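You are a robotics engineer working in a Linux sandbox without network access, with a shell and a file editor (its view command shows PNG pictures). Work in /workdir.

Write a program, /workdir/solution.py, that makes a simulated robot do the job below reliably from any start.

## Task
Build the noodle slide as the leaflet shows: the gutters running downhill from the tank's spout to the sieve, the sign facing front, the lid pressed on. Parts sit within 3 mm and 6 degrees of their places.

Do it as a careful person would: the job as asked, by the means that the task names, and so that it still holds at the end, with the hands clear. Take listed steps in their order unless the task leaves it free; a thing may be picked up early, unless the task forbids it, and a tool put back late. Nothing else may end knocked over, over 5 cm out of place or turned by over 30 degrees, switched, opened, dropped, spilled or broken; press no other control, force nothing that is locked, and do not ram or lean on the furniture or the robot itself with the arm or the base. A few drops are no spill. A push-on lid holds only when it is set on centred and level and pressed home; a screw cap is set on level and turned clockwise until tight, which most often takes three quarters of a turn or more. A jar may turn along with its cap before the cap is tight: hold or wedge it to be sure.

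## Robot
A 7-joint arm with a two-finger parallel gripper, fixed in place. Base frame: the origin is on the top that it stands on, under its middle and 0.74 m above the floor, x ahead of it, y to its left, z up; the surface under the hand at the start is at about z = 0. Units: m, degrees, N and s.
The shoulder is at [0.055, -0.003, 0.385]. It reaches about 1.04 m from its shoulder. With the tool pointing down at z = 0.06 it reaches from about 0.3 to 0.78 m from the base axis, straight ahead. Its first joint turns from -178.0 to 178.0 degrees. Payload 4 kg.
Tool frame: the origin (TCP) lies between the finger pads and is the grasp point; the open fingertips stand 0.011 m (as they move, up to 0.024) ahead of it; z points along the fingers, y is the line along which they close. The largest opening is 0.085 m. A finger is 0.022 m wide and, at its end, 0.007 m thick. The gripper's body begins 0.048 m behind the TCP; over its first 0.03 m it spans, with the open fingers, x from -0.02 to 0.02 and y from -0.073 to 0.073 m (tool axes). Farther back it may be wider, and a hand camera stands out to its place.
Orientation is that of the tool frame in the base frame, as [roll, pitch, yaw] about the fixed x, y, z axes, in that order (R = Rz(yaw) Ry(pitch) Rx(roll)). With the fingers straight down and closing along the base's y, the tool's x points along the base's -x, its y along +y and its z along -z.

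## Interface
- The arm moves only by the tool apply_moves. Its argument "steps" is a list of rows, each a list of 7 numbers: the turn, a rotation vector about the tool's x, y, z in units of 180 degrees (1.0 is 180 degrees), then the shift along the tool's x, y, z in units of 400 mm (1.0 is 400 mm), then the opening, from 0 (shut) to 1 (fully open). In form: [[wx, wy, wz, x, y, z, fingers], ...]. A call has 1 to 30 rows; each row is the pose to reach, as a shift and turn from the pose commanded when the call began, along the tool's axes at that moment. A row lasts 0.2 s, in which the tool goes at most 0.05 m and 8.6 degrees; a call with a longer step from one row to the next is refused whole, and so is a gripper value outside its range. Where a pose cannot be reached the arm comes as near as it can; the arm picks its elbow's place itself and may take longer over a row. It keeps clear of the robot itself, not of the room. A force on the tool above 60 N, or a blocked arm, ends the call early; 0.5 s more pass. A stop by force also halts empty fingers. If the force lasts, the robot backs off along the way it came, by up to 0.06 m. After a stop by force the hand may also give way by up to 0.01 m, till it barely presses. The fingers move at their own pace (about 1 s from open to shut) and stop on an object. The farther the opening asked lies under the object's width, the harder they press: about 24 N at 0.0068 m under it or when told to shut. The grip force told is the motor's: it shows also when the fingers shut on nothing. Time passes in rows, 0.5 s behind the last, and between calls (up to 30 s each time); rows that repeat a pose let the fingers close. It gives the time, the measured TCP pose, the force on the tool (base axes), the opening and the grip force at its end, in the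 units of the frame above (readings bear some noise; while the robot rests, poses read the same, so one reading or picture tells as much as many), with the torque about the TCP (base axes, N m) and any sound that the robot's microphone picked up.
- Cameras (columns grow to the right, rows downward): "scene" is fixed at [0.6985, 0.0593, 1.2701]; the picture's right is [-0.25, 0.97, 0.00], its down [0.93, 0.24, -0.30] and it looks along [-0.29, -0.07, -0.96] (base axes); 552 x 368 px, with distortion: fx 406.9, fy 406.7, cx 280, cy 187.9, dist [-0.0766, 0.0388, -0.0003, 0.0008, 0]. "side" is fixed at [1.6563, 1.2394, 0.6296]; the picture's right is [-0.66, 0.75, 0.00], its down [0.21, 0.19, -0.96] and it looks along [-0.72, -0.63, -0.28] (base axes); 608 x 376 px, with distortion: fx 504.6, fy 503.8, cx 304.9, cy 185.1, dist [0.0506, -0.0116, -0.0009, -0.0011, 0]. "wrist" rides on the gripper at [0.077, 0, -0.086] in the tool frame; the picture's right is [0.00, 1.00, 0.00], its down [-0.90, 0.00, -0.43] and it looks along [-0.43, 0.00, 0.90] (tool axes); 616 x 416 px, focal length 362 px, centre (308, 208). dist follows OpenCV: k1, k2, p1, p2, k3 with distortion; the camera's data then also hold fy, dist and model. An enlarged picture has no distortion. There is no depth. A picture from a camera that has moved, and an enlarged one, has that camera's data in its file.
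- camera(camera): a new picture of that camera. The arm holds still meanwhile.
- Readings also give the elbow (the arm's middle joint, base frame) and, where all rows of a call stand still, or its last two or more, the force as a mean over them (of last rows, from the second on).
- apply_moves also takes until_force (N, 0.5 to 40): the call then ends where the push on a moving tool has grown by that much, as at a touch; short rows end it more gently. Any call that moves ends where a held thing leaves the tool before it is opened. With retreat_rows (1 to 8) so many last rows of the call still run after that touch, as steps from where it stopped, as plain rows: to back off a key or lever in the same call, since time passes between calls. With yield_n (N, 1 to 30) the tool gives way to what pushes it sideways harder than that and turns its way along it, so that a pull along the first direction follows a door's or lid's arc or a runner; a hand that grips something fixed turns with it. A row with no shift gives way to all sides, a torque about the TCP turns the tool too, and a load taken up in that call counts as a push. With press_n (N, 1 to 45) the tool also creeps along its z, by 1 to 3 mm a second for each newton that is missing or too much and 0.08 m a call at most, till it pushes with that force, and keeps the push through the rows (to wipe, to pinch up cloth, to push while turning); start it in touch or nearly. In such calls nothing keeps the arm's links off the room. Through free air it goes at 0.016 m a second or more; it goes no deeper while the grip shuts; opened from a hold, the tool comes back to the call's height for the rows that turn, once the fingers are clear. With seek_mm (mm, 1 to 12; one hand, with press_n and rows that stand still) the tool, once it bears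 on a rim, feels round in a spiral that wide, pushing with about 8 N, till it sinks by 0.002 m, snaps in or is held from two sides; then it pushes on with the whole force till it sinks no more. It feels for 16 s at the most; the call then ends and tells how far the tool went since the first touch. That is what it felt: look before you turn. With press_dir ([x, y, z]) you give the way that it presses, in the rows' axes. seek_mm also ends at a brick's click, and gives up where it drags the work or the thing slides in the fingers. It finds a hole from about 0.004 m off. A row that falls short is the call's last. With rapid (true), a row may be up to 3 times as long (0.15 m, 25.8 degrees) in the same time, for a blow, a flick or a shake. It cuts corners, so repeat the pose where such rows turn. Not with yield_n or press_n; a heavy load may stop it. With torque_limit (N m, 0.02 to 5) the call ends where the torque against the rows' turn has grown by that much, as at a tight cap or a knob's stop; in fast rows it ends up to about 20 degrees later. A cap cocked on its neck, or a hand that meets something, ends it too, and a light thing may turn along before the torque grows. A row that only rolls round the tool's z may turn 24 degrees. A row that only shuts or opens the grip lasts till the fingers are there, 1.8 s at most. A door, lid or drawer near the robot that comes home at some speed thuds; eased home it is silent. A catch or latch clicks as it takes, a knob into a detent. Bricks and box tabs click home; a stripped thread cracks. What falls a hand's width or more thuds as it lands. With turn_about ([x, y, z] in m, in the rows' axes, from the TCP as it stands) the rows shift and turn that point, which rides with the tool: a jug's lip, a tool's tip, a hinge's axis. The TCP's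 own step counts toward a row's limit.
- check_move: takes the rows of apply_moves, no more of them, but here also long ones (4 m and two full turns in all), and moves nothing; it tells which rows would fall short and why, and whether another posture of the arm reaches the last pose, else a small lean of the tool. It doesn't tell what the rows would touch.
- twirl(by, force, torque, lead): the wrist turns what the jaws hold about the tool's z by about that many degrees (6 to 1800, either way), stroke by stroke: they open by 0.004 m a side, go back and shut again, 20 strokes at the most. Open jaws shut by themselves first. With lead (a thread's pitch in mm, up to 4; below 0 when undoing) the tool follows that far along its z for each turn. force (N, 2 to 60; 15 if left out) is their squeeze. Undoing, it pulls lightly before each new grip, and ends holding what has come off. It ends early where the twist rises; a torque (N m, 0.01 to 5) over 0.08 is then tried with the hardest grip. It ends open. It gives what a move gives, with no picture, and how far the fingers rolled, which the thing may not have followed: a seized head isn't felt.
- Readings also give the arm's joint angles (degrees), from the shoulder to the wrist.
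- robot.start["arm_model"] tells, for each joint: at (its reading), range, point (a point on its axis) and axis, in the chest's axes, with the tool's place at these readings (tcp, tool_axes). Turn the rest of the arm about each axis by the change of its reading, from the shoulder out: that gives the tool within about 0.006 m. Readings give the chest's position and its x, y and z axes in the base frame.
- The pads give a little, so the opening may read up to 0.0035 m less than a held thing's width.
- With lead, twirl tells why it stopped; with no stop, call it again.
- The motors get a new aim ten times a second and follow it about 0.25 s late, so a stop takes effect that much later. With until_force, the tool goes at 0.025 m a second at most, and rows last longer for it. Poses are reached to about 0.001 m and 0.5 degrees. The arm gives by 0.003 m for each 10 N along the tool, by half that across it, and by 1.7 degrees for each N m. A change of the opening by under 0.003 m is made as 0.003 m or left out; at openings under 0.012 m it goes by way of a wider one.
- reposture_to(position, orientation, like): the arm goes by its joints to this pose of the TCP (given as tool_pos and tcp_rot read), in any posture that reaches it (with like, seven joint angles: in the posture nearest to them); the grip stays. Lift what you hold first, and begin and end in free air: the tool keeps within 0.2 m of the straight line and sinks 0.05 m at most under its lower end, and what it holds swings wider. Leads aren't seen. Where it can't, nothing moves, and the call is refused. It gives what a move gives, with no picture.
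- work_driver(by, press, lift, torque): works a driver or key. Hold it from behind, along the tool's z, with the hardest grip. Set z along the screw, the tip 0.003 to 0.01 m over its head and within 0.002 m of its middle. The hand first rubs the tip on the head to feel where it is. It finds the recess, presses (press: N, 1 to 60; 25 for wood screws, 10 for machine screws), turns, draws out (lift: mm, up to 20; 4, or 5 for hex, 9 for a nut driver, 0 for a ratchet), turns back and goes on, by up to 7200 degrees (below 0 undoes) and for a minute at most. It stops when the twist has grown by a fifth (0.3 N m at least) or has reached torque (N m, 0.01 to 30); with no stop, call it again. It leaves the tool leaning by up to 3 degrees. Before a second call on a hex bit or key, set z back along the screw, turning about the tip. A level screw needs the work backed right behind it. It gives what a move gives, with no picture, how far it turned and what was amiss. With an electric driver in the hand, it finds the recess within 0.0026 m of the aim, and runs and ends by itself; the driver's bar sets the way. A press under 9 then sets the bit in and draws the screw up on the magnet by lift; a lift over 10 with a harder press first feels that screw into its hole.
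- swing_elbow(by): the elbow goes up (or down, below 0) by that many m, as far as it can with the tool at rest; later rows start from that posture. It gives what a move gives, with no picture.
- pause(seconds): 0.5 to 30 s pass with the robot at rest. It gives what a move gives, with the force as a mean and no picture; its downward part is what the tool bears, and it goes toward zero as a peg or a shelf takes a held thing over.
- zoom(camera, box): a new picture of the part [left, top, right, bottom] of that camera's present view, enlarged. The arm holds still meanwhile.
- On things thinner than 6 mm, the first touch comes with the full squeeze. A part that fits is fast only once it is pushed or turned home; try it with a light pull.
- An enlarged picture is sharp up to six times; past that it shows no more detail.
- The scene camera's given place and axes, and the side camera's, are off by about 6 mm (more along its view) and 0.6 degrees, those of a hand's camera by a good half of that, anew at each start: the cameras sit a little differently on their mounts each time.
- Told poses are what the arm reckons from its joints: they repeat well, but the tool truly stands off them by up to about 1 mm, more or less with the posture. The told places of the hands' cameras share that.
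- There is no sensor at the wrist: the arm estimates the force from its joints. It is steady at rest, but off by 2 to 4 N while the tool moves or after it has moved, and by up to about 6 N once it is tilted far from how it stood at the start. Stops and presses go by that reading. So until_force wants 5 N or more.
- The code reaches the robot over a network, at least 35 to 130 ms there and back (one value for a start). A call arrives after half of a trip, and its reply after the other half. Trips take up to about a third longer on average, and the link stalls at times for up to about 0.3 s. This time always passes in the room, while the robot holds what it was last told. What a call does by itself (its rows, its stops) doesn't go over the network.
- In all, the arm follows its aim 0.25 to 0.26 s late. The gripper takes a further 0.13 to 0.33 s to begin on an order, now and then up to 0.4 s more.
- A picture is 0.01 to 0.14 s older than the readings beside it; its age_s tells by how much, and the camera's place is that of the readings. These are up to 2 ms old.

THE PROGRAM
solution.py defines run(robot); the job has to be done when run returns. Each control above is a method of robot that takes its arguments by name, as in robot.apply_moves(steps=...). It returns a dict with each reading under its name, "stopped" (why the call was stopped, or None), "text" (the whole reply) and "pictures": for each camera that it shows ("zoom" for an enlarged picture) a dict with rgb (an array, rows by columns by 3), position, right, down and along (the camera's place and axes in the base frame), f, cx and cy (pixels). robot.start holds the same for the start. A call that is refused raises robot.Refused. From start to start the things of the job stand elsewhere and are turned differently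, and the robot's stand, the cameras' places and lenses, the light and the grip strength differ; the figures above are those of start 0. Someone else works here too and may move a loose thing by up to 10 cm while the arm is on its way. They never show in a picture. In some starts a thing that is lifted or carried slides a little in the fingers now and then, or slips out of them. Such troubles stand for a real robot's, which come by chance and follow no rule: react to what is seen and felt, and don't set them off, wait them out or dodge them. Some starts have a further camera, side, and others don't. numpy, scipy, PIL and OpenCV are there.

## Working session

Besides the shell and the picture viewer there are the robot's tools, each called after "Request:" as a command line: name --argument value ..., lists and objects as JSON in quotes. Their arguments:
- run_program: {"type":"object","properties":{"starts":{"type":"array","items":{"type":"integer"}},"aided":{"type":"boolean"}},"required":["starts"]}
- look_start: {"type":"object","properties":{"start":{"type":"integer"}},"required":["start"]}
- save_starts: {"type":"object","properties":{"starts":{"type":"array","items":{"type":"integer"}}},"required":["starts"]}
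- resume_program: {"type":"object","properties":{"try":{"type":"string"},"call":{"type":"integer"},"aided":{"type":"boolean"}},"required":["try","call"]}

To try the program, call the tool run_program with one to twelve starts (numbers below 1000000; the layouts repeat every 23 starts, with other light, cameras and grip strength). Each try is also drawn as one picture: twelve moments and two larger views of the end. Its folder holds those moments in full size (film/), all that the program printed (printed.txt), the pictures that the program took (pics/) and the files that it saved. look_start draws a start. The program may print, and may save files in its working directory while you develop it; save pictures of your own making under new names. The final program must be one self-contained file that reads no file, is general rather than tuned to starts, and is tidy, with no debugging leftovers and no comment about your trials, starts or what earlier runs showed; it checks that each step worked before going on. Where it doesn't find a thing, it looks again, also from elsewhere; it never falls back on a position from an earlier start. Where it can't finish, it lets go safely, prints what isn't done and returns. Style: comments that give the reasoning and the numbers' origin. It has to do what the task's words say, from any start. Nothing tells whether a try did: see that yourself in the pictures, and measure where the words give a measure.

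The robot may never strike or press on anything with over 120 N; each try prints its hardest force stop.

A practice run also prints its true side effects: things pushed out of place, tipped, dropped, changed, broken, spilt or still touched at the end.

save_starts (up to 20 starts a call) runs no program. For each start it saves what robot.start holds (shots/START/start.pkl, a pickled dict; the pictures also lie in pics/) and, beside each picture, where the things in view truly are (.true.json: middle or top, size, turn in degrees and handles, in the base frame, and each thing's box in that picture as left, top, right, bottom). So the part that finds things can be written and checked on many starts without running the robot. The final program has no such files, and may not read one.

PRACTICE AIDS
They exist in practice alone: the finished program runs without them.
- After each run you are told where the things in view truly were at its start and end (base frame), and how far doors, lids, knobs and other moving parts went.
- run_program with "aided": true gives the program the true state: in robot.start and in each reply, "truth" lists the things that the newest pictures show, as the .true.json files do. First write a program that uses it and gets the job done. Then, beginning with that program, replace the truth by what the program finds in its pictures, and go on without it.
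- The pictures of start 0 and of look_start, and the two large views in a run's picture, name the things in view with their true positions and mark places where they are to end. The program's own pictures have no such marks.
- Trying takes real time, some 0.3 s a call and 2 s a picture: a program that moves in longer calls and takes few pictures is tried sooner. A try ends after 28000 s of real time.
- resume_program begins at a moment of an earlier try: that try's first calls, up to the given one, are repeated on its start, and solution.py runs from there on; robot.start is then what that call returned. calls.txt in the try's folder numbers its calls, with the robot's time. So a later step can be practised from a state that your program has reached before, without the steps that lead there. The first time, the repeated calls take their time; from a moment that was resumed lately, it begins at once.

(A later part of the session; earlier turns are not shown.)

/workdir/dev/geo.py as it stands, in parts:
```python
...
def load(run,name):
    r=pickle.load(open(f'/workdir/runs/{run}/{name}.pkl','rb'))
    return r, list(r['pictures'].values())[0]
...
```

Request:
run_program --starts '[1,3,2]' --aided true

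```text
start 1: the program ran to its end; ended at 1223 s after 634 calls; force stops 0; side effects: none; picture: runs/017_start1/film.png
truly, at the start (base frame, m): slide board middle [0.361, -0.032, 0.016], turned 91.0 degrees; one ring bamboo pole middle [0.408, 0.557, 0.038], turned 135.0 degrees; two ring bamboo pole middle [0.027, 0.411, 0.058], turned -106.0 degrees; three ring bamboo pole middle [0.2, 0.33, 0.085], turned 90.0 degrees; four ring bamboo pole middle [0.14, 0.39, 0.105], turned 90.0 degrees; five ring bamboo pole middle [0.14, 0.27, 0.125], turned 90.0 degrees; six ring bamboo pole middle [0.14, 0.33, 0.145], turned 90.0 degrees; bamboo gutter middle [0.496, -0.366, 0.024], turned -109.0 degrees; bamboo gutter middle [0.407, -0.398, 0.024], turned 89.0 degrees; bamboo gutter middle [0.32, -0.393, 0.024], turned 80.0 degrees; bamboo gutter middle [0.24, -0.433, 0.024], turned 90.0 degrees; bamboo gutter middle [0.148, -0.414, 0.024], turned -110.0 degrees; wooden tub middle [0.266, 0.56, 0.018], turned 85.0 degrees; noodle sieve middle [0.325, 0.408, 0.018], turned 62.0 degrees; dipping cup middle [0.151, 0.155, 0.024], turned -163.0 degrees; dipping cup middle [0.514, 0.309, 0.024], turned -145.0 degrees
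truly, at the end (base frame, m): slide board middle [0.361, -0.032, 0.016], turned 91.0 degrees; one ring bamboo pole middle [0.438, -0.07, 0.049], turned 91.0 degrees; two ring bamboo pole middle [0.435, 0.075, 0.069], turned -179.0 degrees; three ring bamboo pole middle [0.34, 0.133, 0.089], turned 91.0 degrees; four ring bamboo pole middle [0.283, 0.036, 0.109], turned 1.0 degrees; five ring bamboo pole middle [0.285, -0.109, 0.129], turned 1.0 degrees; six ring bamboo pole middle [0.288, -0.22, 0.149], turned 1.0 degrees; bamboo gutter middle [0.339, 0.133, 0.175], turned 1.0 degrees; bamboo gutter middle [0.286, -0.11, 0.255], turned 91.0 degrees; bamboo gutter middle [0.434, 0.076, 0.135], turned -89.0 degrees; bamboo gutter middle [0.283, 0.036, 0.215], turned 91.0 degrees; bamboo gutter middle [0.438, -0.069, 0.095], turned -89.0 degrees; wooden tub middle [0.428, -0.178, 0.044], turned -2.0 degrees; noodle sieve middle [0.428, -0.179, 0.058], turned -13.0 degrees; dipping cup middle [0.357, 0.053, 0.05], turned -143.0 degrees; dipping cup middle [0.359, -0.037, 0.05], turned 160.0 degrees
T 34 pick it isn't where it was
T 436 travel stopped in row 13: the held thing left t
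T 478 travel stopped in row 11: the held thing left t
T 544 put the hand can't put it there as it holds 
T 607 travel the arm doesn't get there
T 610 travel the arm doesn't get there
T 614 go the arm doesn't get there
T 618 go the arm doesn't get there
T 622 go the arm doesn't get there
T 626 go the arm doesn't get there
T 630 travel a move was refused: row 1 steps farther 
T 633 travel the arm doesn't get there
Not done: the lid pressed on the tank. the arm doesn't get there
calls 634 cpu 116

start 3: the program ran to its end; ended at 857 s after 448 calls; force stops 0; side effects: none; picture: runs/017_start3/film.png
truly, at the start (base frame, m): slide board middle [0.363, -0.06, 0.016], turned -96.0 degrees; one ring bamboo pole middle [0.231, 0.588, 0.038], turned -88.0 degrees; two ring bamboo pole middle [0.034, 0.409, 0.058], turned 174.0 degrees; three ring bamboo pole middle [0.2, 0.33, 0.085], turned 90.0 degrees; four ring bamboo pole middle [0.14, 0.39, 0.105], turned 90.0 degrees; five ring bamboo pole middle [0.14, 0.27, 0.125], turned 90.0 degrees; six ring bamboo pole middle [0.14, 0.33, 0.145], turned 90.0 degrees; bamboo gutter middle [0.488, -0.416, 0.024], turned 105.0 degrees; bamboo gutter middle [0.39, -0.401, 0.024], turned 93.0 degrees; bamboo gutter middle [0.314, -0.426, 0.024], turned 94.0 degrees; bamboo gutter middle [0.231, -0.411, 0.024], turned 95.0 degrees; bamboo gutter middle [0.14, -0.385, 0.024], turned 90.0 degrees; wooden tub middle [0.328, 0.295, 0.018], turned 26.0 degrees; noodle sieve middle [0.294, 0.475, 0.018], turned 101.0 degrees; dipping cup middle [0.453, 0.341, 0.024], turned 137.0 degrees; dipping cup middle [0.4, 0.456, 0.024], turned -7.0 degrees
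truly, at the end (base frame, m): slide board middle [0.363, -0.06, 0.016], turned -96.0 degrees; one ring bamboo pole middle [0.293, -0.012, 0.049], turned 174.0 degrees; two ring bamboo pole middle [0.277, -0.156, 0.069], turned 84.0 degrees; three ring bamboo pole middle [0.363, -0.226, 0.089], turned -6.0 degrees; four ring bamboo pole middle [0.433, -0.138, 0.109], turned -5.0 degrees; five ring bamboo pole middle [0.456, -0.003, 0.131], turned -6.0 degrees; six ring bamboo pole middle [0.453, 0.127, 0.151], turned -6.0 degrees; bamboo gutter middle [0.364, -0.226, 0.175], turned 173.0 degrees; bamboo gutter middle [0.464, -0.012, 0.257], turned -96.0 degrees; bamboo gutter middle [0.433, -0.138, 0.215], turned -95.0 degrees; bamboo gutter middle [0.277, -0.157, 0.135], turned 84.0 degrees; bamboo gutter middle [0.293, -0.013, 0.095], turned 84.0 degrees; wooden tub middle [0.316, 0.094, 0.044], turned -9.0 degrees; noodle sieve middle [0.316, 0.094, 0.058], turned 54.0 degrees; dipping cup middle [0.367, -0.056, 0.05], turned 95.0 degrees; dipping cup middle [0.356, -0.145, 0.05], turned -68.0 degrees
T 409 put it isn't in the fingers as it was
T 415 put it isn't in the fingers as it was
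T 435 travel the arm doesn't get there
T 437 travel the arm doesn't get there
T 439 travel the arm doesn't get there
T 441 travel the arm doesn't get there
T 443 travel the arm doesn't get there
T 445 travel the arm doesn't get there
T 447 travel the arm doesn't get there
Not done: the tank on the 6-ring pole. the arm doesn't get there
Not done: the sign in its hole.
Not done: the lid pressed on the tank.
calls 448 cpu 84

start 2: the program ran to its end; ended at 1010 s after 522 calls; force stops 0; side effects: none; picture: runs/017_start2/film.png
truly, at the start (base frame, m): slide board middle [0.303, -0.044, 0.016], turned 81.0 degrees; one ring bamboo pole middle [-0.004, 0.436, 0.038], turned -50.0 degrees; two ring bamboo pole middle [0.499, 0.353, 0.058], turned 176.0 degrees; three ring bamboo pole middle [0.2, 0.33, 0.085], turned 90.0 degrees; four ring bamboo pole middle [0.14, 0.39, 0.105], turned 90.0 degrees; five ring bamboo pole middle [0.14, 0.27, 0.125], turned 90.0 degrees; six ring bamboo pole middle [0.14, 0.33, 0.145], turned 90.0 degrees; bamboo gutter middle [0.534, -0.391, 0.024], turned 87.0 degrees; bamboo gutter middle [0.416, -0.404, 0.024], turned 84.0 degrees; bamboo gutter middle [0.34, -0.43, 0.024], turned 90.0 degrees; bamboo gutter middle [0.261, -0.382, 0.024], turned 89.0 degrees; bamboo gutter middle [0.151, -0.394, 0.024], turned 90.0 degrees; wooden tub middle [0.304, 0.299, 0.018], turned 100.0 degrees; noodle sieve middle [0.332, 0.463, 0.018], turned 101.0 degrees; dipping cup middle [0.52, -0.058, 0.024], turned -86.0 degrees; dipping cup middle [0.486, 0.243, 0.024], turned 147.0 degrees
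truly, at the end (base frame, m): slide board middle [0.303, -0.044, 0.016], turned 81.0 degrees; one ring bamboo pole middle [0.371, -0.095, 0.049], turned 171.0 degrees; two ring bamboo pole middle [0.393, 0.048, 0.069], turned 171.0 degrees; three ring bamboo pole middle [0.311, 0.122, 0.089], turned 81.0 degrees; four ring bamboo pole middle [0.237, 0.037, 0.109], turned -9.0 degrees; five ring bamboo pole middle [0.215, -0.106, 0.129], turned -8.0 degrees; six ring bamboo pole middle [0.197, -0.217, 0.149], turned -9.0 degrees; bamboo gutter middle [0.31, 0.122, 0.175], turned -9.0 degrees; bamboo gutter middle [0.237, 0.036, 0.215], turned 81.0 degrees; bamboo gutter middle [0.214, -0.107, 0.255], turned 81.0 degrees; bamboo gutter middle [0.393, 0.049, 0.135], turned -99.0 degrees; bamboo gutter middle [0.371, -0.094, 0.095], turned -99.0 degrees; wooden tub middle [0.343, -0.2, 0.044], turned 17.0 degrees; noodle sieve middle [0.342, -0.2, 0.058], turned 17.0 degrees; dipping cup middle [0.313, 0.04, 0.05], turned -77.0 degrees; dipping cup middle [0.299, -0.048, 0.05], turned 111.0 degrees
T 405 travel there is no clear way
T 406 travel there is no clear way
calls 522 cpu 94
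```

```bash
cd /workdir; python3 dev/odd.py 017 | cut -c1-200
```

```text
== 017_start1
 0 #30  NOTE stock done 0 missing [] cpu 18
 1 #34 PICK  cup q=0.01 [2.9 -1.2 -0.0 | 0.0 0.0 -3.0] T [-21.6 -52.7 0.1] yaw 0.0 tilt 0
 1 #34 PICK !! TROUBLE in pick it isn't where it was
 1 #56 PICK NOTE search cup 1 merit 0.58 agree 0.55 [540.6 360.0 0.0 | 0.0 0.0 20.3] T [ 1.7 -1. 0. ] yaw 0.0 tilt 0
 1 #63 PICK NOTE stock done 0 missing [] cpu 20
 18 #436 PUT  stopped in row 13: the held thing left t heard: thud
 18 #436 PUT !! TROUBLE in travel stopped in row 13: the held thing left the tool; the commanded pose is now the measured one
 18 #456 PUT NOTE search sign 3 merit 0.95 agree 0.68 [325.3 325.2 13.0 | 87.8 -34.2 -32.8] 
 18 #464 PUT NOTE stock done 16 missing [] cpu 66
 19 #464 PUT NOTE detour table [283.7 -645.6 13.1 | 30.3 -113.0 -108.2]
 19 #478 PUT  stopped in row 11: the held thing left t heard: thud
 19 #478 PUT !! TROUBLE in travel stopped in row 11: the held thing left the tool; the commanded pose is now the measured one
 19 #498 PUT NOTE search sign 3 merit 1.07 agree 0.76 [288.8 -655.3 13.1 | 30.0 -113.2 -108.4] 
 19 #505 PUT NOTE stock done 16 missing [] cpu 77
 20 #524 PUT  sign q=0.55 [3.7 -0.6 0.0 | -0.5 -2.5 4.3] 
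 20 #528 PUT  feel True left [-0.3 0.1 26.8 | 0.0 0.3 -0.0]
 20 #534 PUT  feel True left [0.2 0.8 26.5 | -0.1 0.2 0.1]
 20 #535 PUT NOTE seek None
 20 #541 PUT  board [0.3 -0.5 0.3 | -0.0 0.0 -0.2] agree 0.00 0
 20 #544 PUT  sign q=0.56 [15.5 1.8 0.5 | 1.5 -13.4 -0.3] 
 20 #544 PUT !! TROUBLE in put the hand can't put it there as it holds it
 20 #550 PUT  sign q=0.65 [-0.4 -20.5 5.1 | -19.0 -0.0 -1.4] 
 20 #581 PUT NOTE stock done 16 missing [] cpu 114
 22 #607 PICK   out of reach, approached as far as the arm can: row 2 (row 2: joint 7 at its end (1 is at the shoulder); sho
 22 #607 PICK !! TROUBLE in travel the arm doesn't get there
 22 #610 PICK   out of reach, approached as far as the arm can: row 3 (row 3: joint 6, 7 at its end (1 is at the shoulder); 
 22 #610 PICK !! TROUBLE in travel the arm doesn't get there
 22 #612 PICK   out of reach, approached as far as the arm can: row 4 (row 4: joint 6, 7 at its end (1 is at the shoulder); 
 22 #613 PICK   out of reach, approached as far as the arm can: row 3 (row 3: joint 6, 7 at its end (1 is at the shoulder); 
 22 #614 PICK   out of reach, approached as far as the arm can: row 3 (row 3: joint 6, 7 at its end (1 is at the shoulder); 
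 22 #614 PICK !! TROUBLE in go the arm doesn't get there
 22 #616 PICK   out of reach, approached as far as the arm can: row 3 (row 3: joint 6, 7 at its end (1 is at the shoulder); 
 22 #617 PICK   out of reach, approached as far as the arm can: row 3 (row 3: joint 6, 7 at its end (1 is at the shoulder); 
 22 #618 PICK   out of reach, approached as far as the arm can: row 3 (row 3: joint 6, 7 at its end (1 is at the shoulder); 
 22 #618 PICK !! TROUBLE in go the arm doesn't get there
 22 #620 PICK   out of reach, approached as far as the arm can: row 3 (row 3: joint 6, 7 at its end (1 is at the shoulder); 
 22 #621 PICK   out of reach, approached as far as the arm can: row 3 (row 3: joint 6, 7 at its end (1 is at the shoulder); 
 22 #622 PICK   out of reach, approached as far as the arm can: row 2 (row 2: joint 6, 7 at its end (1 is at the shoulder); 
 22 #622 PICK !! TROUBLE in go the arm doesn't get there
 22 #624 PICK   out of reach, approached as far as the arm can: row 3 (row 3: joint 6, 7 at its end (1 is at the shoulder); 
 22 #625 PICK   out of reach, approached as far as the arm can: row 3 (row 3: joint 6, 7 at its end (1 is at the shoulder); 
 22 #626 PICK   out of reach, approached as far as the arm can: row 2 (row 2: joint 6, 7 at its end (1 is at the shoulder); 
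 22 #626 PICK !! TROUBLE in go the arm doesn't get there
 22 #628 PICK   out of reach, approached as far as the arm can: row 3 (row 3: joint 6, 7 at its end (1 is at the shoulder); 
 22 #629 PICK   out of reach, approached as far as the arm can: row 1 (row 1: joint 6, 7 at its end (1 is at the shoulder); 
 22 #629 PICK !! TROUBLE in travel a move was refused: row 1 steps farther than a row can; nothing moved
 22 #633 PICK   out of reach, approached as far as the arm can: row 1 (row 1: joint 6, 7 at its end (1 is at the shoulder); 
 22 #633 PICK !! TROUBLE in travel the arm doesn't get there
== 017_start2
 0 #30  NOTE stock done 0 missing [] cpu 18
 17 #393 PUT NOTE detour table [493.7 -530.6 13.1 | 30.3 -113.0 -108.2]
 17 #405 PUT !! TROUBLE in travel there is no clear way
 17 #406 PUT !! TROUBLE in travel there is no clear way
 17 #407 PUT  feel True left [0.3 -0.5 29.6 | -0.0 0.0 -0.1]
 17 #409 PUT NOTE set down
 17 #429 PUT NOTE stock done 16 missing [] cpu 74
 18 #429 PUT NOTE detour table [293.7 -630.6 13.1 | 30.3 -113.0 -108.2]
 18 #447 PUT  board [0.0 0.0 0.0 | 0.0 0.0 0.0] agree 0.00 0
 18 #449 PUT  board [0.0 0.0 0.0 | 0.0 0.0 0.0] agree 0.00 0
 19 #499 PUT  stopped in row 12: the force on the tool heard: snap
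 19 #499 PUT  feel True left [3.7 -3.0 23.7 | -0.6 -0.0 0.3]
 19 #522 PUT NOTE stock done 18 missing [] cpu 94
== 017_start3
 0 #30  NOTE stock done 0 missing [] cpu 18
 16 #400 PUT  feel False left [1.5 -0.5 4.4 | 0.3 -0.3 0.0]
 16 #401 PUT  tank q=0.16 [-0.5 1.3 0.3 | 1.2 0.9 1.0] 
 16 #401 PUT  tank q=0.35 [2.3 -0.5 -14.5 | -0.8 -3.2 -4.7] 
 16 #401 PUT  tank q=0.78 [-18.8 24.4 26.9 | 36.6 20.3 9.1] 
 16 #404 PUT  tank q=0.66 [1.5 2.0 -0.4 | 2.7 -0.7 -1.4] 
 16 #404 PUT  tank q=0.91 [0.6 8.3 2.1 | 6.4 -0.3 -2.7] 
 16 #408 PUT  feel False left [0.4 -1.6 1.5 | -0.1 0.2 0.0]
 16 #409 PUT  tank q=0.15 [-0.4 -0.2 -0.3 | -0.0 0.3 0.3] 
 16 #409 PUT  tank q=0.24 [-9.5 9.2 0.2 | 10.3 8.7 1.1] 
 16 #409 PUT  tank q=0.24 [0.0 0.1 -0.0 | 0.1 -0.0 -0.3] 
 16 #409 PUT !! TROUBLE in put it isn't in the fingers as it was
 16 #415 PUT  tank q=0.08 [1.1 0.5 0.2 | 0.3 -0.4 -0.4] 
 16 #415 PUT  tank q=0.15 [7.1 -22.8 -14.5 | -9.6 -0.7 2.3] 
 16 #415 PUT  tank q=0.15 [0.1 -0.2 0.1 | -0.1 -0.2 -0.3] 
 16 #415 PUT !! TROUBLE in put it isn't in the fingers as it was
 16 #416 PUT  feel True left [-0.2 -0.7 31.5 | -0.2 0.2 0.1]
 16 #418 PUT NOTE set down
 16 #435 PUT   out of reach, approached as far as the arm can: row 3 (row 3: the arm would meet the robot's body; short by 
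 16 #435 PUT !! TROUBLE in travel the arm doesn't get there
 16 #437 PUT   out of reach, approached as far as the arm can: row 2 (row 2: the arm would meet the robot's body; short by 
 16 #437 PUT !! TROUBLE in travel the arm doesn't get there
 16 #439 PUT   out of reach, approached as far as the arm can: row 1 (row 1: the arm would meet the robot's body; short by 
 16 #439 PUT !! TROUBLE in travel the arm doesn't get there
 16 #441 PUT   out of reach, approached as far as the arm can: row 1 (row 1: the arm would meet the robot's body; short by 
 16 #441 PUT !! TROUBLE in travel the arm doesn't get there
 16 #443 PUT   out of reach, approached as far as the arm can: row 1 (row 1: the arm would meet the robot's body; short by 
 16 #443 PUT !! TROUBLE in travel the arm doesn't get there
 16 #445 PUT   out of reach, approached as far as the arm can: row 1 (row 1: the arm would meet the robot's body; short by 
 16 #445 PUT !! TROUBLE in travel the arm doesn't get there
 16 #447 PUT   out of reach, approached as far as the arm can: row 1 (row 1: the arm would meet the robot's body; short by 
 16 #447 PUT !! TROUBLE in travel the arm doesn't get there
```

```bash
cd /workdir && ls runs/017_start2 runs/017_start2/film | head -40; awk '/#490 /,/#503 /' runs/017_start2/log.txt | cut -c1-220; awk '/#393 /,/#409 /' runs/017_start2/log.txt | cut -c1-180
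```

```text
runs/017_start2:
before0.pkl
before405.pkl
before502.pkl
calls.txt
film
film.png
log.txt
pics
printed.txt
solution.py
state.pkl
stock30.pkl
stock429.pkl
stock522.pkl

runs/017_start2/film:
00_0s.png
01_55s.png
02_80s.png
03_123s.png
04_182s.png
05_255s.png
06_315s.png
07_439s.png
08_608s.png
09_800s.png
10_889s.png
11_1010s.png
  #490 t=958.5 n=19  [0.4548, 0.0894, 0.4042] F [-1.0, -0.1, 0.0] gap 0.0177 q [-32  28 -68  89  26  82 -24]  
  #491 t=963.0 n=19  [0.1971, -0.2172, 0.4171] F [-0.3, 0.8, -0.1] gap 0.0177 q [-144   23 -112  109   22   82  -27]  
  #492 t=964.4 n=4  [0.197, -0.2171, 0.4167] F [-0.4, 0.7, -0.2] gap 0.0177 q [-144   23 -111  109   22   82  -27]  
  #493 t=965.9 n=4  [0.1972, -0.2169, 0.4177] F [-0.6, 0.5, -0.2] gap 0.0177 q [-144   23 -112  109   22   82  -27]  
   at [0.6 -0.2 -0.2 | 0.1 0.1 -0.0]
  #494 camera 
   refine lid q=0.85 [0.2 -0.2 0.5 | -0.4 0.2 -0.6] 
   refine tank q=0.91 [-1.4 1.3 0.1 | 0.1 0.1 -0.3] 
   board [0.4 0.2 -0.1 | 0.2 0.1 0.2] agree 0.84 161
  #495 t=967.7 n=4  [0.1967, -0.2165, 0.395] F [-0.4, -0.1, 0.2] gap 0.0177 q [-142   24 -108  112   22   78  -27]  
   at [-0.2 0.2 -0.3 | 0.1 -0.2 -0.1]
  #496 camera 
   refine lid q=0.86 [-0.1 0.0 -0.0 | -0.1 0.1 -0.1] 
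   refine tank q=0.87 [-1.6 1.3 0.1 | 0.1 0.1 -0.4] 
   board [0.3 0.3 -0.2 | 0.1 0.1 0.2] agree 0.83 145
  #497 t=969.5 n=4  [0.1967, -0.2165, 0.3952] F [-0.4, 0.0, 0.1] gap 0.0177 q [-142   24 -108  112   22   78  -27]  
  #498 t=972.0 n=15 {'until_force': 8} [0.1969, -0.2166, 0.3851] F [-0.2, 1.1, 1.5] gap 0.0177 q [-142   24 -108  114   23   76  -27] stopped in row 9: the force on the tool  
   feel True left [0.2 0.1 14.9 | -0.4 -0.3 -0.0]
  #499 t=975.0 n=16 {'until_force': 35} [0.2004, -0.2197, 0.3809] F [0.0, 0.4, 2.0] gap 0.0177 q [-140   23 -105  114   23   75  -27] stopped in row 12: the force on the tool heard: snap
   feel True left [3.7 -3.0 23.7 | -0.6 -0.0 0.3]
  #500 t=976.6 n=3  [0.2003, -0.2196, 0.3809] F [0.1, 0.3, 0.0] gap 0.0264 q [-140   23 -106  114   23   75  -27]  
  #501 t=979.0 n=9  [0.2007, -0.2205, 0.4556] F [-0.8, 1.1, -0.5] gap 0.0264 q [-144   23 -114  102   21   89  -26]  
   at [-0.1 -0.2 -0.3 | 0.0 0.0 0.0]
  #502 camera 
   refine tank q=0.78 [-1.2 1.7 0.0 | 0.0 0.0 -1.3] 
   board [0.2 -0.5 -0.3 | 0.1 0.1 0.2] agree 0.84 166
   refine lid q=0.79 [0.1 -0.3 0.6 | -0.3 -0.2 0.1] 
  #503 pause 
  #393 camera 
   board [-0.4 0.0 -0.2 | 0.1 -0.1 -0.0] agree 0.85 104
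   refine tank q=0.94 [1.4 0.3 0.6 | 0.0 -0.1 -0.2] 
STEP sign in its hole cpu 63
NOTE detour table [493.7 -530.6 13.1 | 30.3 -113.0 -108.2]
 PICK sign [-29.6 388.0 13.2 | 91.8 -12.8 -12.2] opening 58 polar [112.31   0.31   0.03  -1.54  -1.95 -38.17]
  #394 t=746.0 n=3  [0.1971, -0.2172, 0.4112] F [-1.8, 0.0, -0.3] gap 0.0585 q [   8  -14   53  113   12   76 -133]  
  #395 t=751.1 n=22  [0.353, 0.1475, 0.257] F [0.0, 0.6, 0.5] gap 0.0585 q [ 47  15  24 122  -8  44 -68]  
  #396 t=757.2 n=22  [-0.055, 0.2985, 0.1042] F [0.2, 0.9, 0.5] gap 0.0585 q [103  38 -13 132  45  13 -83]  
  #397 t=758.6 n=4  [-0.0547, 0.2989, 0.1044] F [0.2, 1.0, 0.8] gap 0.0585 q [103  38 -13 132  45  13 -83]  
  #398 t=760.0 n=4  [-0.0546, 0.2981, 0.1043] F [0.0, 1.3, 0.7] gap 0.0585 q [104  37 -11 133  46  12 -84]  
   at [0.7 0.6 0.7 | 0.2 0.0 -0.1]
  #399 camera 
   refine sign q=0.70 [-0.2 0.2 -0.1 | -0.0 0.0 0.0] 
  #400 t=762.0 n=4  [-0.0546, 0.2982, 0.1042] F [0.2, 1.1, 0.7] gap 0.0585 q [104  37 -11 133  46  12 -84]  
   at [0.8 0.4 0.7 | 0.3 0.0 -0.2]
  #401 t=767.4 n=18 {'until_force': 8} [-0.0549, 0.3008, 0.0292] F [-1.1, 0.1, 0.2] gap 0.0585 q [  95   54  -24  131  104   21 -140]  
   feel False left [-0.4 -0.1 0.6 | 0.2 0.1 -0.2]
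  #402 camera 
   refine sign q=0.70 [-0.2 -0.1 0.1 | 0.0 -0.0 0.1] 
  #403 t=769.6 n=3  [-0.055, 0.3007, 0.0293] F [-1.0, 0.1, 0.4] gap 0.0399 q [  95   54  -24  131  104   21 -140]  
  #404 t=771.5 n=6  [-0.0547, 0.3015, 0.0594] F [-0.5, -0.4, -0.5] gap 0.0399 q [  96   48  -22  132   90   17 -126]  
   at [0.0 0.7 0.5 | 0.1 0.0 -0.1]
  #405 camera 
   refine sign q=0.73 [0.0 -0.1 0.5 | 0.2 -0.2 0.0] 
   refine sign q=0.73 [0.0 0.0 0.0 | 0.0 -0.1 -0.0] 
 PUT sign on table 1
!! TROUBLE in travel there is no clear way
  #406 pause 
 PUT sign on rack 134
!! TROUBLE in travel there is no clear way
  #407 t=783.9 n=17 {'until_force': 8} [-0.0544, 0.3005, 0.0296] F [-0.8, 0.2, 1.5] gap 0.0399 q [  95   54  -24  131  104   21 -140] stopped in row 10: the force on the tool 
   feel True left [0.3 -0.5 29.6 | -0.0 0.0 -0.1]
  #408 t=785.4 n=3  [-0.0544, 0.3005, 0.0295] F [-0.8, 0.2, 0.8] gap 0.0489 q [  95   54  -24  131  104   21 -140]  
  #409 t=787.8 n=9  [-0.0553, 0.2982, 0.1042] F [-1.1, -0.1, -0.5] gap 0.0489 q [  90   41  -30  132   69   23 -107]  
```

View /workdir/runs/017_start2/film.png

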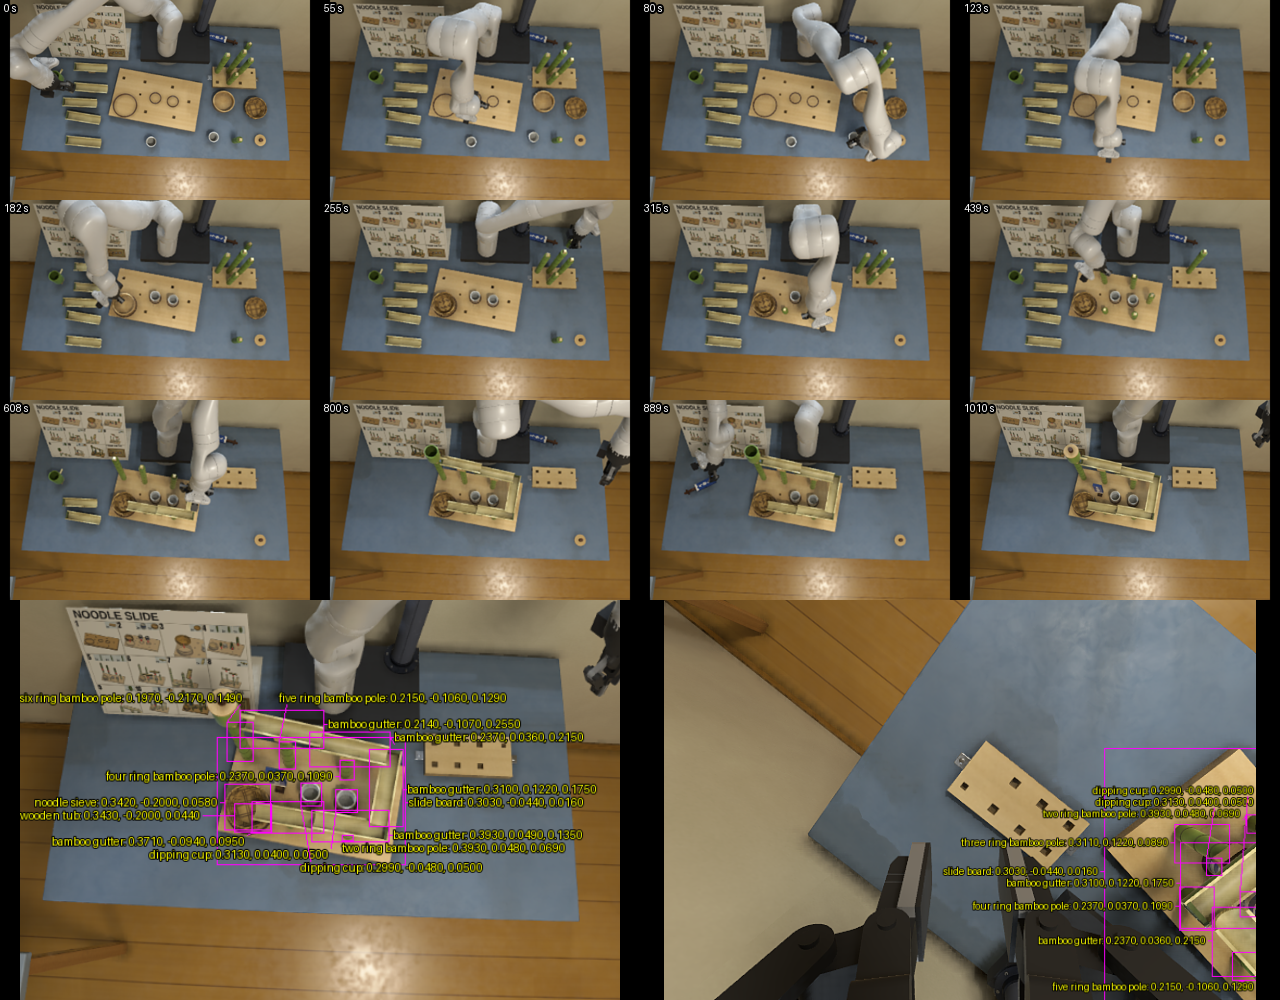

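```bash
cd /workdir && f(){ awk "/#$2 /,/#$3 /" runs/$1/log.txt | grep -v "^   at\|camera\|   board\|   find" | sed -E "s/t=[0-9.]+ //; s/F \[[^]]*\] //; s/ +/ /g" | cut -c1-$4; }; f 017_start1 505 524 150; echo ...; f 017_start1 544 565 110;  echo ...; f 017_start1 581 611 130; python3 -c "
import pickle;s=pickle.load(open('shots/0/start.pkl','rb'));print(s['arm_model'])" | cut -c1-1500
```

```text
 refine sign q=0.72 [-0.1 -0.3 0.3 | 0.0 0.1 -0.1] 
NOTE stock done 16 missing [] cpu 77
STEP sign in its hole cpu 77
 PICK sign [288.8 -655.7 13.4 | 29.8 -113.2 -108.5] opening 58 polar [-79.93 0.37 0.02 15.78 -44.71 19.5 ]
 #506 n=3 [0.2557, -0.5823, 0.1049] gap 0.058 q [-77 60 -12 67 13 55 48] 
 #507 n=13 [0.2103, -0.5164, 0.0739] gap 0.058 q [-100 64 -22 128 8 -50 28] 
 #508 n=4 [0.2103, -0.5173, 0.0734] gap 0.058 q [-100 64 -22 127 9 -49 28] 
 refine sign q=0.63 [0.1 -0.3 -0.1 | 0.0 0.0 -0.0] 
 #510 n=4 [0.2104, -0.5172, 0.0734] gap 0.058 q [-100 64 -22 127 9 -49 28] 
 #511 n=17 {'until_force': 8} [0.2377, -0.5653, 0.0224] gap 0.058 q [-96 71 -21 115 8 -45 28] 
 feel False left [0.2 0.0 -0.3 | 0.1 -0.0 0.2]
 refine sign q=0.72 [0.2 -0.1 -0.2 | 0.0 0.0 -0.0] 
 #513 n=3 [0.2374, -0.5658, 0.0236] gap 0.04 q [-96 71 -21 115 8 -46 28] 
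 #514 n=6 [0.2371, -0.5656, 0.0528] gap 0.04 q [-96 66 -22 117 7 -43 27] 
 refine sign q=0.68 [-0.5 -0.4 -0.2 | 0.1 -0.1 -0.3] 
 refine sign q=0.68 [0.0 -0.0 -0.0 | -0.1 0.1 -0.0] 
 PUT sign on board 1
 #516 n=10 [0.2369, -0.5649, 0.2329] gap 0.04 q [-99 39 -27 120 2 -20 22] 
 #517 n=24 [0.3704, -0.1154, 0.2314] gap 0.04 q [-19 49 -13 85 16 92 2] 
 #518 n=5 [0.3704, -0.1158, 0.1558] gap 0.04 q [-18 57 -12 86 16 84 1] 
 #519 n=4 [0.3707, -0.1157, 0.1573] gap 0.04 q [-19 56 -12 86 16 84 1] 
 refine sign q=0.65 [0.2 0.1 0.0 | 0.0 -0.1 0.2] 
 refine sign q=0.66 [-0.0 -0.0 -0.0 | -0.0 0.0 0.1] 
 #521 n=4 [0.371, -0.1163, 0.1357] gap 0.04 q [-19 58 -11 86 16 82 0] 
 refine sign q=0.53 [1.0 0.1 0.2 | 0.0 -0.4 -0.2] 
 refine sign q=0.53 [0.7 0.0 0.1 | 0.0 -0.2 -0.2] 
 refine sign q=0.53 [0.5 -0.0 0.1 | -0.0 -0.2 -0.1] 
 #523 n=4 [0.3701, -0.1164, 0.1347] gap 0.04 q [-18 59 -11 85 17 83 1] 
...
 refine sign q=0.56 [-0.4 -0.2 0.0 | -0.1 0.3 -0.0] 
 refine sign q=0.55 [-0.2 -0.0 0.0 | -0.0 0.2 -0.0] 
 refine sign q=0.56 [15.5 1.8 0.5 | 1.5 -13.4 -0.3] 
!! TROUBLE in put the hand can't put it there as it holds it
 #545 pause 
 PUT sign on rack 134
 #546 n=10 [0.3731, -0.1159, 0.3152] gap 0.04 q [-18 43 -10 80 14 104 7] 
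 #547 n=26 [0.1399, 0.2958, 0.314] gap 0.04 q [ 64 54 -32 76 16 116 -14] 
 #548 n=9 [0.1403, 0.2946, 0.1473] gap 0.04 q [ 66 70 -29 77 22 100 -15] 
 #549 n=4 [0.1402, 0.2954, 0.1477] gap 0.04 q [ 66 70 -29 77 22 100 -15] 
 refine sign q=0.46 [-0.7 1.9 -0.2 | 0.9 0.7 -0.2] 
 refine sign q=0.65 [-0.4 -20.5 5.1 | -19.0 -0.0 -1.4] 
 refine rack q=1.00 [0.2 -0.3 0.1 | -0.0 -0.1 0.0] 
 #551 n=5 [0.1398, 0.283, 0.1306] gap 0.04 q [ 60 60 -33 95 27 78 -19] 
 refine sign q=0.67 [0.1 -0.2 -0.0 | 0.2 -0.3 -0.9] 
 refine sign q=0.68 [-0.1 -0.1 -0.2 | 0.2 0.1 -0.3] 
 refine rack q=0.98 [-0.2 0.4 0.1 | -0.0 -0.1 0.1] 
 #553 n=4 [0.14, 0.2841, 0.1308] gap 0.04 q [ 61 60 -33 95 28 79 -18] 
 refine sign q=0.70 [-0.1 0.0 -0.1 | 0.2 0.1 -0.4] 
 refine sign q=0.69 [-0.0 -0.1 -0.1 | 0.1 0.0 -0.2] 
 refine rack q=0.99 [0.1 -0.1 -0.1 | -0.1 0.1 -0.0] 
 #555 n=4 [0.1401, 0.2841, 0.1308] gap 0.04 q [ 61 60 -33 95 28 79 -18] 
 #556 n=19 {'until_force': 14} [0.1396, 0.2855, 0.1103] gap 0.04 q [ 62 62 -32 94 29 78 -18] stopped in row 16
 feel True left [-0.2 1.0 12.2 | 0.0 0.1 0.1]
 #557 n=3 [0.1394, 0.2843, 0.1102] gap 0.0488 q [ 62 62 -32 94 29 77 -18] 
 #558 n=9 [0.1394, 0.3356, 0.1652] gap 0.0488 q [ 64 60 -33 83 26 89 -15] 
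 refine rack q=0.99 [0.2 0.3 0.2 | 0.1 0.1 -0.1] 
 refine sign q=0.68 [-0.7 -0.1 -0.1 | 0.2 0.0 0.3] 
 #560 n=3 [0.1395, 0.3354, 0.165] gap 0.058 q [ 64 60 -33 83 26 89 -15] 
 #561 n=9 [0.1391, 0.3861, 0.2205] gap 0.058 q [ 67 59 -33 70 24 102 -11] 
 STOCK
 #562 n=9 [0.139, 0.3855, 0.4404] gap 0.058 q [ 59 32 -41 68 18 108 -6] 
 #563 n=10 [0.171, 0.4469, 0.5206] gap 0.058 q [ 54 18 -34 68 13 90 -32] 
 #564 n=4 [0.1712, 0.4469, 0.5195] gap 0.058 q [ 51 12 -35 77 11 79 -32] 
 #565 n=4 [0.1712, 0.447, 0.5204] gap 0.058 q [ 51 12 -35 76 11 79 -32] 
...
NOTE stock done 16 missing [] cpu 114
STEP sign in its hole cpu 114
 PICK sign [139.9 270.5 7.0 | 0.0 -0.1 -179.9] opening 19 polar [ 73.56 0.28 0.17 -0.01 0.03 -73.51]
 #582 n=3 [0.3207, -0.3935, 0.5098] gap 0.0189 q [-30 8 26 83 3 71 -32] 
 #583 n=16 [0.4468, 0.0092, 0.3897] gap 0.0189 q [ 4 5 -1 106 5 59 -54] 
 #584 n=16 [0.1398, 0.269, 0.2433] gap 0.0189 q [ 48 14 -30 129 11 40 -85] 
 #585 n=4 [0.1401, 0.2703, 0.2434] gap 0.0189 q [ 48 14 -30 129 11 40 -85] 
 refine sign q=0.70 [-0.4 -0.1 0.0 | 0.0 -0.0 0.5] 
 #587 n=4 [0.1397, 0.2703, 0.2435] gap 0.0189 q [ 48 14 -30 129 11 40 -85] 
 #588 n=17 {'until_force': 8} [0.139, 0.2698, 0.1689] gap 0.0189 q [ 58 25 -20 135 22 23 -96] 
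 feel False left [-0.5 -0.7 -0.5 | -0.2 0.0 0.1]
 refine sign q=0.75 [-0.2 -0.4 0.0 | -0.1 0.1 -0.2] 
 #590 n=3 [0.1391, 0.2699, 0.1691] gap 0.012 q [ 58 25 -20 135 22 23 -96] 
 #591 n=6 [0.1392, 0.2703, 0.199] gap 0.012 q [ 52 21 -26 132 18 30 -93] 
 refine sign q=0.82 [-0.2 0.3 0.2 | 0.1 0.1 0.2] 
 PUT sign on board 1
 #593 n=10 [0.1394, 0.2702, 0.3785] gap 0.012 q [ 41 0 -32 112 0 68 -72] 
 #594 n=24 [0.3542, -0.1177, 0.3783] gap 0.012 q [-20 4 2 108 0 68 114] 
 #595 n=9 [0.3551, -0.1174, 0.2155] gap 0.012 q [-21 19 2 126 -1 35 115] 
 #596 n=4 [0.3552, -0.1175, 0.2159] gap 0.012 q [-21 19 1 126 -1 35 115] 
 refine sign q=0.86 [0.2 -0.0 -0.0 | -0.0 -0.0 0.3] 
 #598 n=4 [0.3548, -0.1158, 0.1945] gap 0.012 q [-20 22 2 128 -1 30 114] 
 refine sign q=0.83 [0.0 -0.1 -0.0 | -0.0 -0.0 0.3] 
 #600 n=4 [0.3548, -0.1158, 0.1946] gap 0.012 q [-20 22 2 128 -1 30 113] 
 #601 n=19 {'until_force': 14} [0.3555, -0.116, 0.173] gap 0.012 q [-20 25 1 129 -1 25 113] stopped in row 17: the force on the to
 feel True left [0.8 -0.4 10.9 | -0.1 -0.1 -0.3]
 #602 n=3 [0.3542, -0.1159, 0.1732] gap 0.0189 q [-21 25 1 130 -1 25 113] 
 #603 n=9 [0.3545, -0.1155, 0.2481] gap 0.0189 q [-21 14 1 124 0 41 112] 
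 refine sign q=0.67 [-0.0 0.2 0.1 | -0.1 -0.0 -1.0] 
STEP lid pressed on the tank cpu 115
 PICK lid [465.3 419.0 -0.1 | 0.0 -0.0 -3.5] opening 36 polar [45.95 0.58 0.04 0. -0.01 -4.45]
 #605 n=3 [0.3544, -0.1155, 0.2478] gap 0.0357 q [-21 14 1 124 0 41 112] 
 #606 n=26 [0.5383, 0.1041, 0.1822] gap 0.0357 q [ -25 86 -102 94 85 101 176] 
 #607 n=26 [0.5376, 0.1066, 0.1804] gap 0.0357 q [ -22 94 -112 94 92 112 176] out of reach, approached as far as the arm can: row 
!! TROUBLE in travel the arm doesn't get there
 #608 pause 
 #609 n=9 [0.5376, 0.1066, 0.2563] gap 0.0357 q [ -20 87 -118 90 87 118 175] 
 STOCK
 #610 n=8 [0.5355, 0.1073, 0.2962] gap 0.0357 q [ -20 81 -118 87 82 117 175] out of reach, approached as far as the arm can: row 3
!! TROUBLE in travel the arm doesn't get there
 #611 pause 
{'at': [-61.28, 31.34, 2.97, 80.7, -1.66, 67.96, -115.55], 'range': [[-175.0, 175.0], [-126.0, 126.0], [-175.0, 175.0], [2.0, 145.0], [-175.0, 175.0], [-117.0, 117.0], [-175.0, 175.0]], 'point': [[0.06, 0.0, -0.1283], [0.0553, -0.0026, 0.0], [0.1023, -0.1016, 0.1797], [0.1606, -0.1947, 0.3592], [0.2497, -0.3663, 0.281], [0.2922, -0.4548, 0.2414], [0.2924, -0.4549, 0.0739]], 'axis': [[0.0, 0.0, 1.0], [0.877, 0.4805, 0.0], [-0.2499, 0.4561, -0.8541], [0.8971, 0.4411, -0.0269], [-0.4, 0.8365, 0.3745], [0.9021, 0.4314, 0.0], [-0.0003, 0.0008, 1.0]], 'slides': [False, False, False, False, False, False, False], 'tcp': [0.2924, -0.455, -0.0681], 'tool_axes': [[-1.0, -0.0001, -0.0003], [-0.0001, 1.0, -0.0008], [0.0003, -0.0008, -1.0]]}
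```

```bash
cd /workdir && f(){ awk "/#$2 /,/#$3 /" runs/$1/log.txt | grep -v "^   at\|camera\|   find" | sed -E "s/t=[0-9.]+ //; s/ +/ /g" | cut -c1-$4; }; f 017_start3 390 402 150; echo ...; f 017_start3 428 436 250; python3 dev/rep.py a 017_start3 395 398 401 404 | tail -1
```

```text
 #390 n=6 [0.2224, -0.5585, 0.0961] F [1.7, -0.2, -1.5] gap 0.0562 q [-58 59 31 77 -34 53 -22] 
 refine tank q=0.80 [-0.1 0.1 0.0 | 0.0 0.0 -0.0] 
 refine tank q=0.80 [-0.0 -0.0 0.0 | -0.0 0.0 0.0] 
 PUT tank on 6-ring pole 1
 #392 n=11 [0.2215, -0.559, 0.306] F [1.9, -0.3, -1.5] gap 0.0562 q [-57 44 37 65 -25 78 -29] 
 #393 n=17 [0.3715, -0.2323, 0.3362] F [0.4, -1.5, -1.3] gap 0.0562 q [-10 16 34 103 -10 63 -49] 
 #394 n=17 [0.4603, 0.1177, 0.3805] F [1.5, -2.5, -1.2] gap 0.0562 q [ 27 16 14 92 -4 72 -78] 
 #395 n=4 [0.46, 0.1171, 0.3804] F [1.5, -2.6, -1.3] gap 0.0562 q [ 27 16 14 92 -4 72 -78] 
 refine tank q=0.86 [0.1 -0.0 0.1 | 0.1 -0.1 -0.1] 
 board [0.5 -0.7 0.2 | -0.0 -0.1 -0.1] agree 0.91 55
 #397 n=4 [0.4608, 0.1159, 0.3585] F [1.0, 0.1, 0.2] gap 0.0562 q [ 26 17 14 95 -4 68 -78] 
 refine tank q=0.84 [-0.1 0.2 -0.1 | 0.1 0.0 0.3] 
 board [0.1 -0.5 0.2 | 0.0 -0.0 -0.2] agree 0.87 53
 #399 n=4 [0.4608, 0.116, 0.3587] F [0.4, 1.3, -0.7] gap 0.0562 q [ 26 17 14 95 -4 68 -78] 
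 #400 n=19 {'until_force': 14} [0.4621, 0.1158, 0.3297] F [0.3, -3.2, 7.3] gap 0.0562 q [ 26 19 14 99 -5 63 -77] 
 feel False left [1.5 -0.5 4.4 | 0.3 -0.3 0.0]
 refine tank q=0.16 [-0.5 1.3 0.3 | 1.2 0.9 1.0] 
 refine tank q=0.35 [2.3 -0.5 -14.5 | -0.8 -3.2 -4.7] 
 refine tank q=0.78 [-18.8 24.4 26.9 | 36.6 20.3 9.1] 
 #402 n=9 [0.4566, 0.1285, 0.3527] F [-0.5, -1.4, -2.0] gap 0.0562 q [ 60 26 21 100 33 71 -126] 
...
 #429 n=19 [0.3538, 0.1796, 0.4401] F [0.6, -0.9, 0.9] gap 0.0644 q [ 98 31 101 94 155 -92 -68] 
 #430 n=4 [0.3539, 0.1796, 0.4401] F [0.8, -0.6, 0.5] gap 0.0644 q [ 98 31 101 95 155 -92 -68] 
 #432 n=10 [0.3228, 0.3719, 0.5205] F [0.9, -0.7, -0.5] gap 0.0644 q [ 104 50 125 79 120 -112 -121] 
 #433 n=4 [0.3232, 0.3711, 0.5206] F [-0.3, -0.1, 0.1] gap 0.0644 q [ 104 50 125 79 120 -112 -121] 
 #435 n=10 [0.2944, 0.3906, 0.52] F [1.0, -0.2, 0.0] gap 0.0644 q [ 105 54 130 79 116 -117 -117] out of reach, approached as far as the arm can: row 3 (row 3: the arm would meet the robot's body; short by 0.032 m and 5.0 degrees)
!! TROUBLE in travel the arm doesn't get there
 #436 pause 
```

View /workdir/view/a.png

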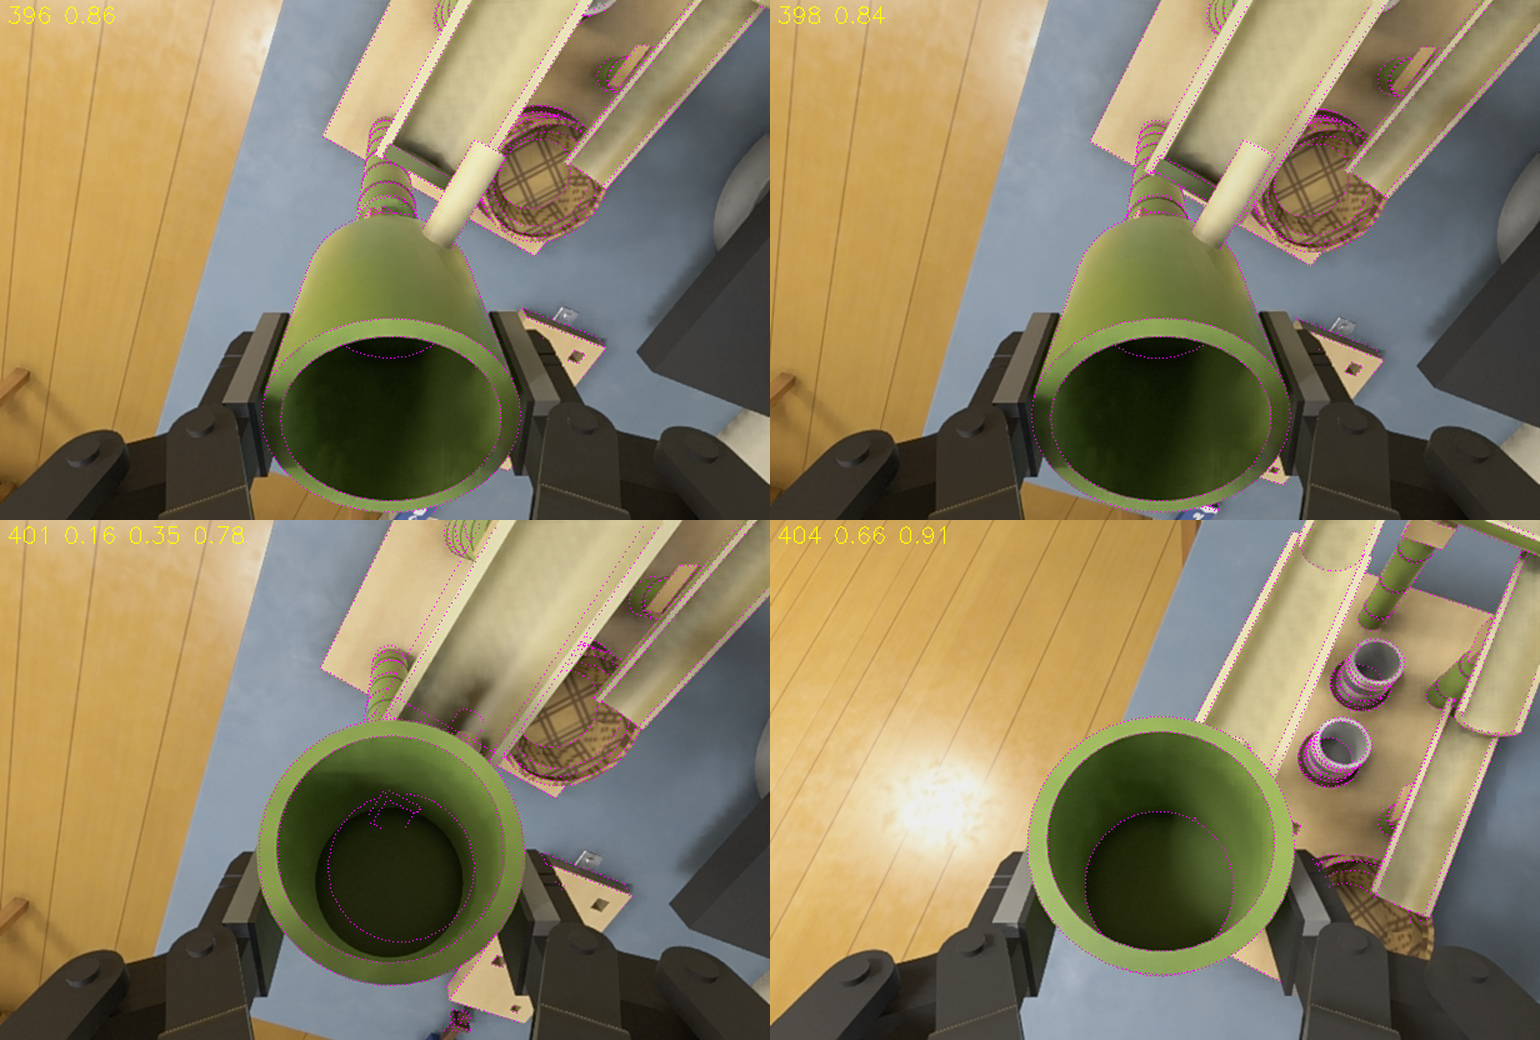

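```bash
cd /workdir && f(){ awk "/#$2 /,/#$3 /" runs/$1/log.txt | grep -v "^   at\|camera\|   board\|   find" | sed -E "s/t=[0-9.]+ //; s/F \[[^]]*\] //; s/ +/ /g" | cut -c1-$4; }; f 017_start1 423 436 130 | tail -14; f 017_start1 464 478 130 | tail -9;  python3 dev/rep.py a 017_start1 433 475 515 520 524 544 | tail -1
```

```text
 #426 n=4 [0.1627, 0.4552, 0.2388] gap 0.0584 q [ 54 37 -22 92 -1 57 -73] 
 #427 n=4 [0.1619, 0.4554, 0.2393] gap 0.0584 q [ 54 37 -22 92 -1 57 -73] 
 refine sign q=0.67 [-0.3 -0.4 0.1 | 0.0 -0.0 0.3] 
 #429 n=4 [0.161, 0.4544, 0.239] gap 0.0584 q [ 54 37 -22 92 -1 57 -73] 
 #430 n=17 {'until_force': 8} [0.1417, 0.4549, 0.1665] gap 0.0584 q [ 57 43 -21 98 0 46 -74] 
 feel False left [0.4 -0.1 -0.5 | -0.1 -0.1 0.1]
 refine sign q=0.65 [0.4 0.1 0.2 | -0.0 0.0 0.4] 
 #432 n=3 [0.1417, 0.455, 0.1671] gap 0.04 q [ 57 43 -21 98 0 46 -74] 
 #433 n=6 [0.1419, 0.4554, 0.1969] gap 0.04 q [ 57 40 -21 96 -1 50 -74] 
 refine sign q=0.62 [0.2 -0.1 0.2 | 0.0 -0.1 0.5] 
 refine sign q=0.62 [-0.0 -0.0 0.0 | -0.0 0.0 0.0] 
 PUT sign on board 1
 #435 n=10 [0.1419, 0.4548, 0.3769] gap 0.04 q [ 56 27 -23 80 -4 77 -76] 
 #436 n=16 [0.3606, 0.2711, 0.377] gap 0.0255 q [ 24 22 -18 87 -1 80 -41] stopped in row 13: the held thing left t heard: thud
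 #472 n=3 [0.2636, 0.258, 0.0294] gap 0.04 q [ 54 50 4 131 39 -5 -43] 
 #473 n=6 [0.2642, 0.2582, 0.0588] gap 0.04 q [ 50 45 -1 131 39 2 -43] 
 refine sign q=0.73 [0.1 -0.2 0.5 | 0.3 -0.3 -0.0] 
 refine sign q=0.71 [-0.0 -0.0 0.2 | 0.1 -0.2 -0.0] 
 PUT sign on table 1
 #475 n=12 [0.2631, 0.2577, 0.2978] gap 0.04 q [ 16 13 -43 118 12 51 -18] 
 #476 n=21 [0.4395, -0.1595, 0.2977] gap 0.04 q [-33 20 -13 104 5 54 1] 
 #477 n=21 [0.2384, -0.5669, 0.2979] gap 0.04 q [-72 42 3 64 -3 72 15] 
 #478 n=12 [0.2384, -0.5669, 0.0785] gap 0.02 q [-71 58 3 76 -4 44 16] stopped in row 11: the held thing left t heard: thud
```

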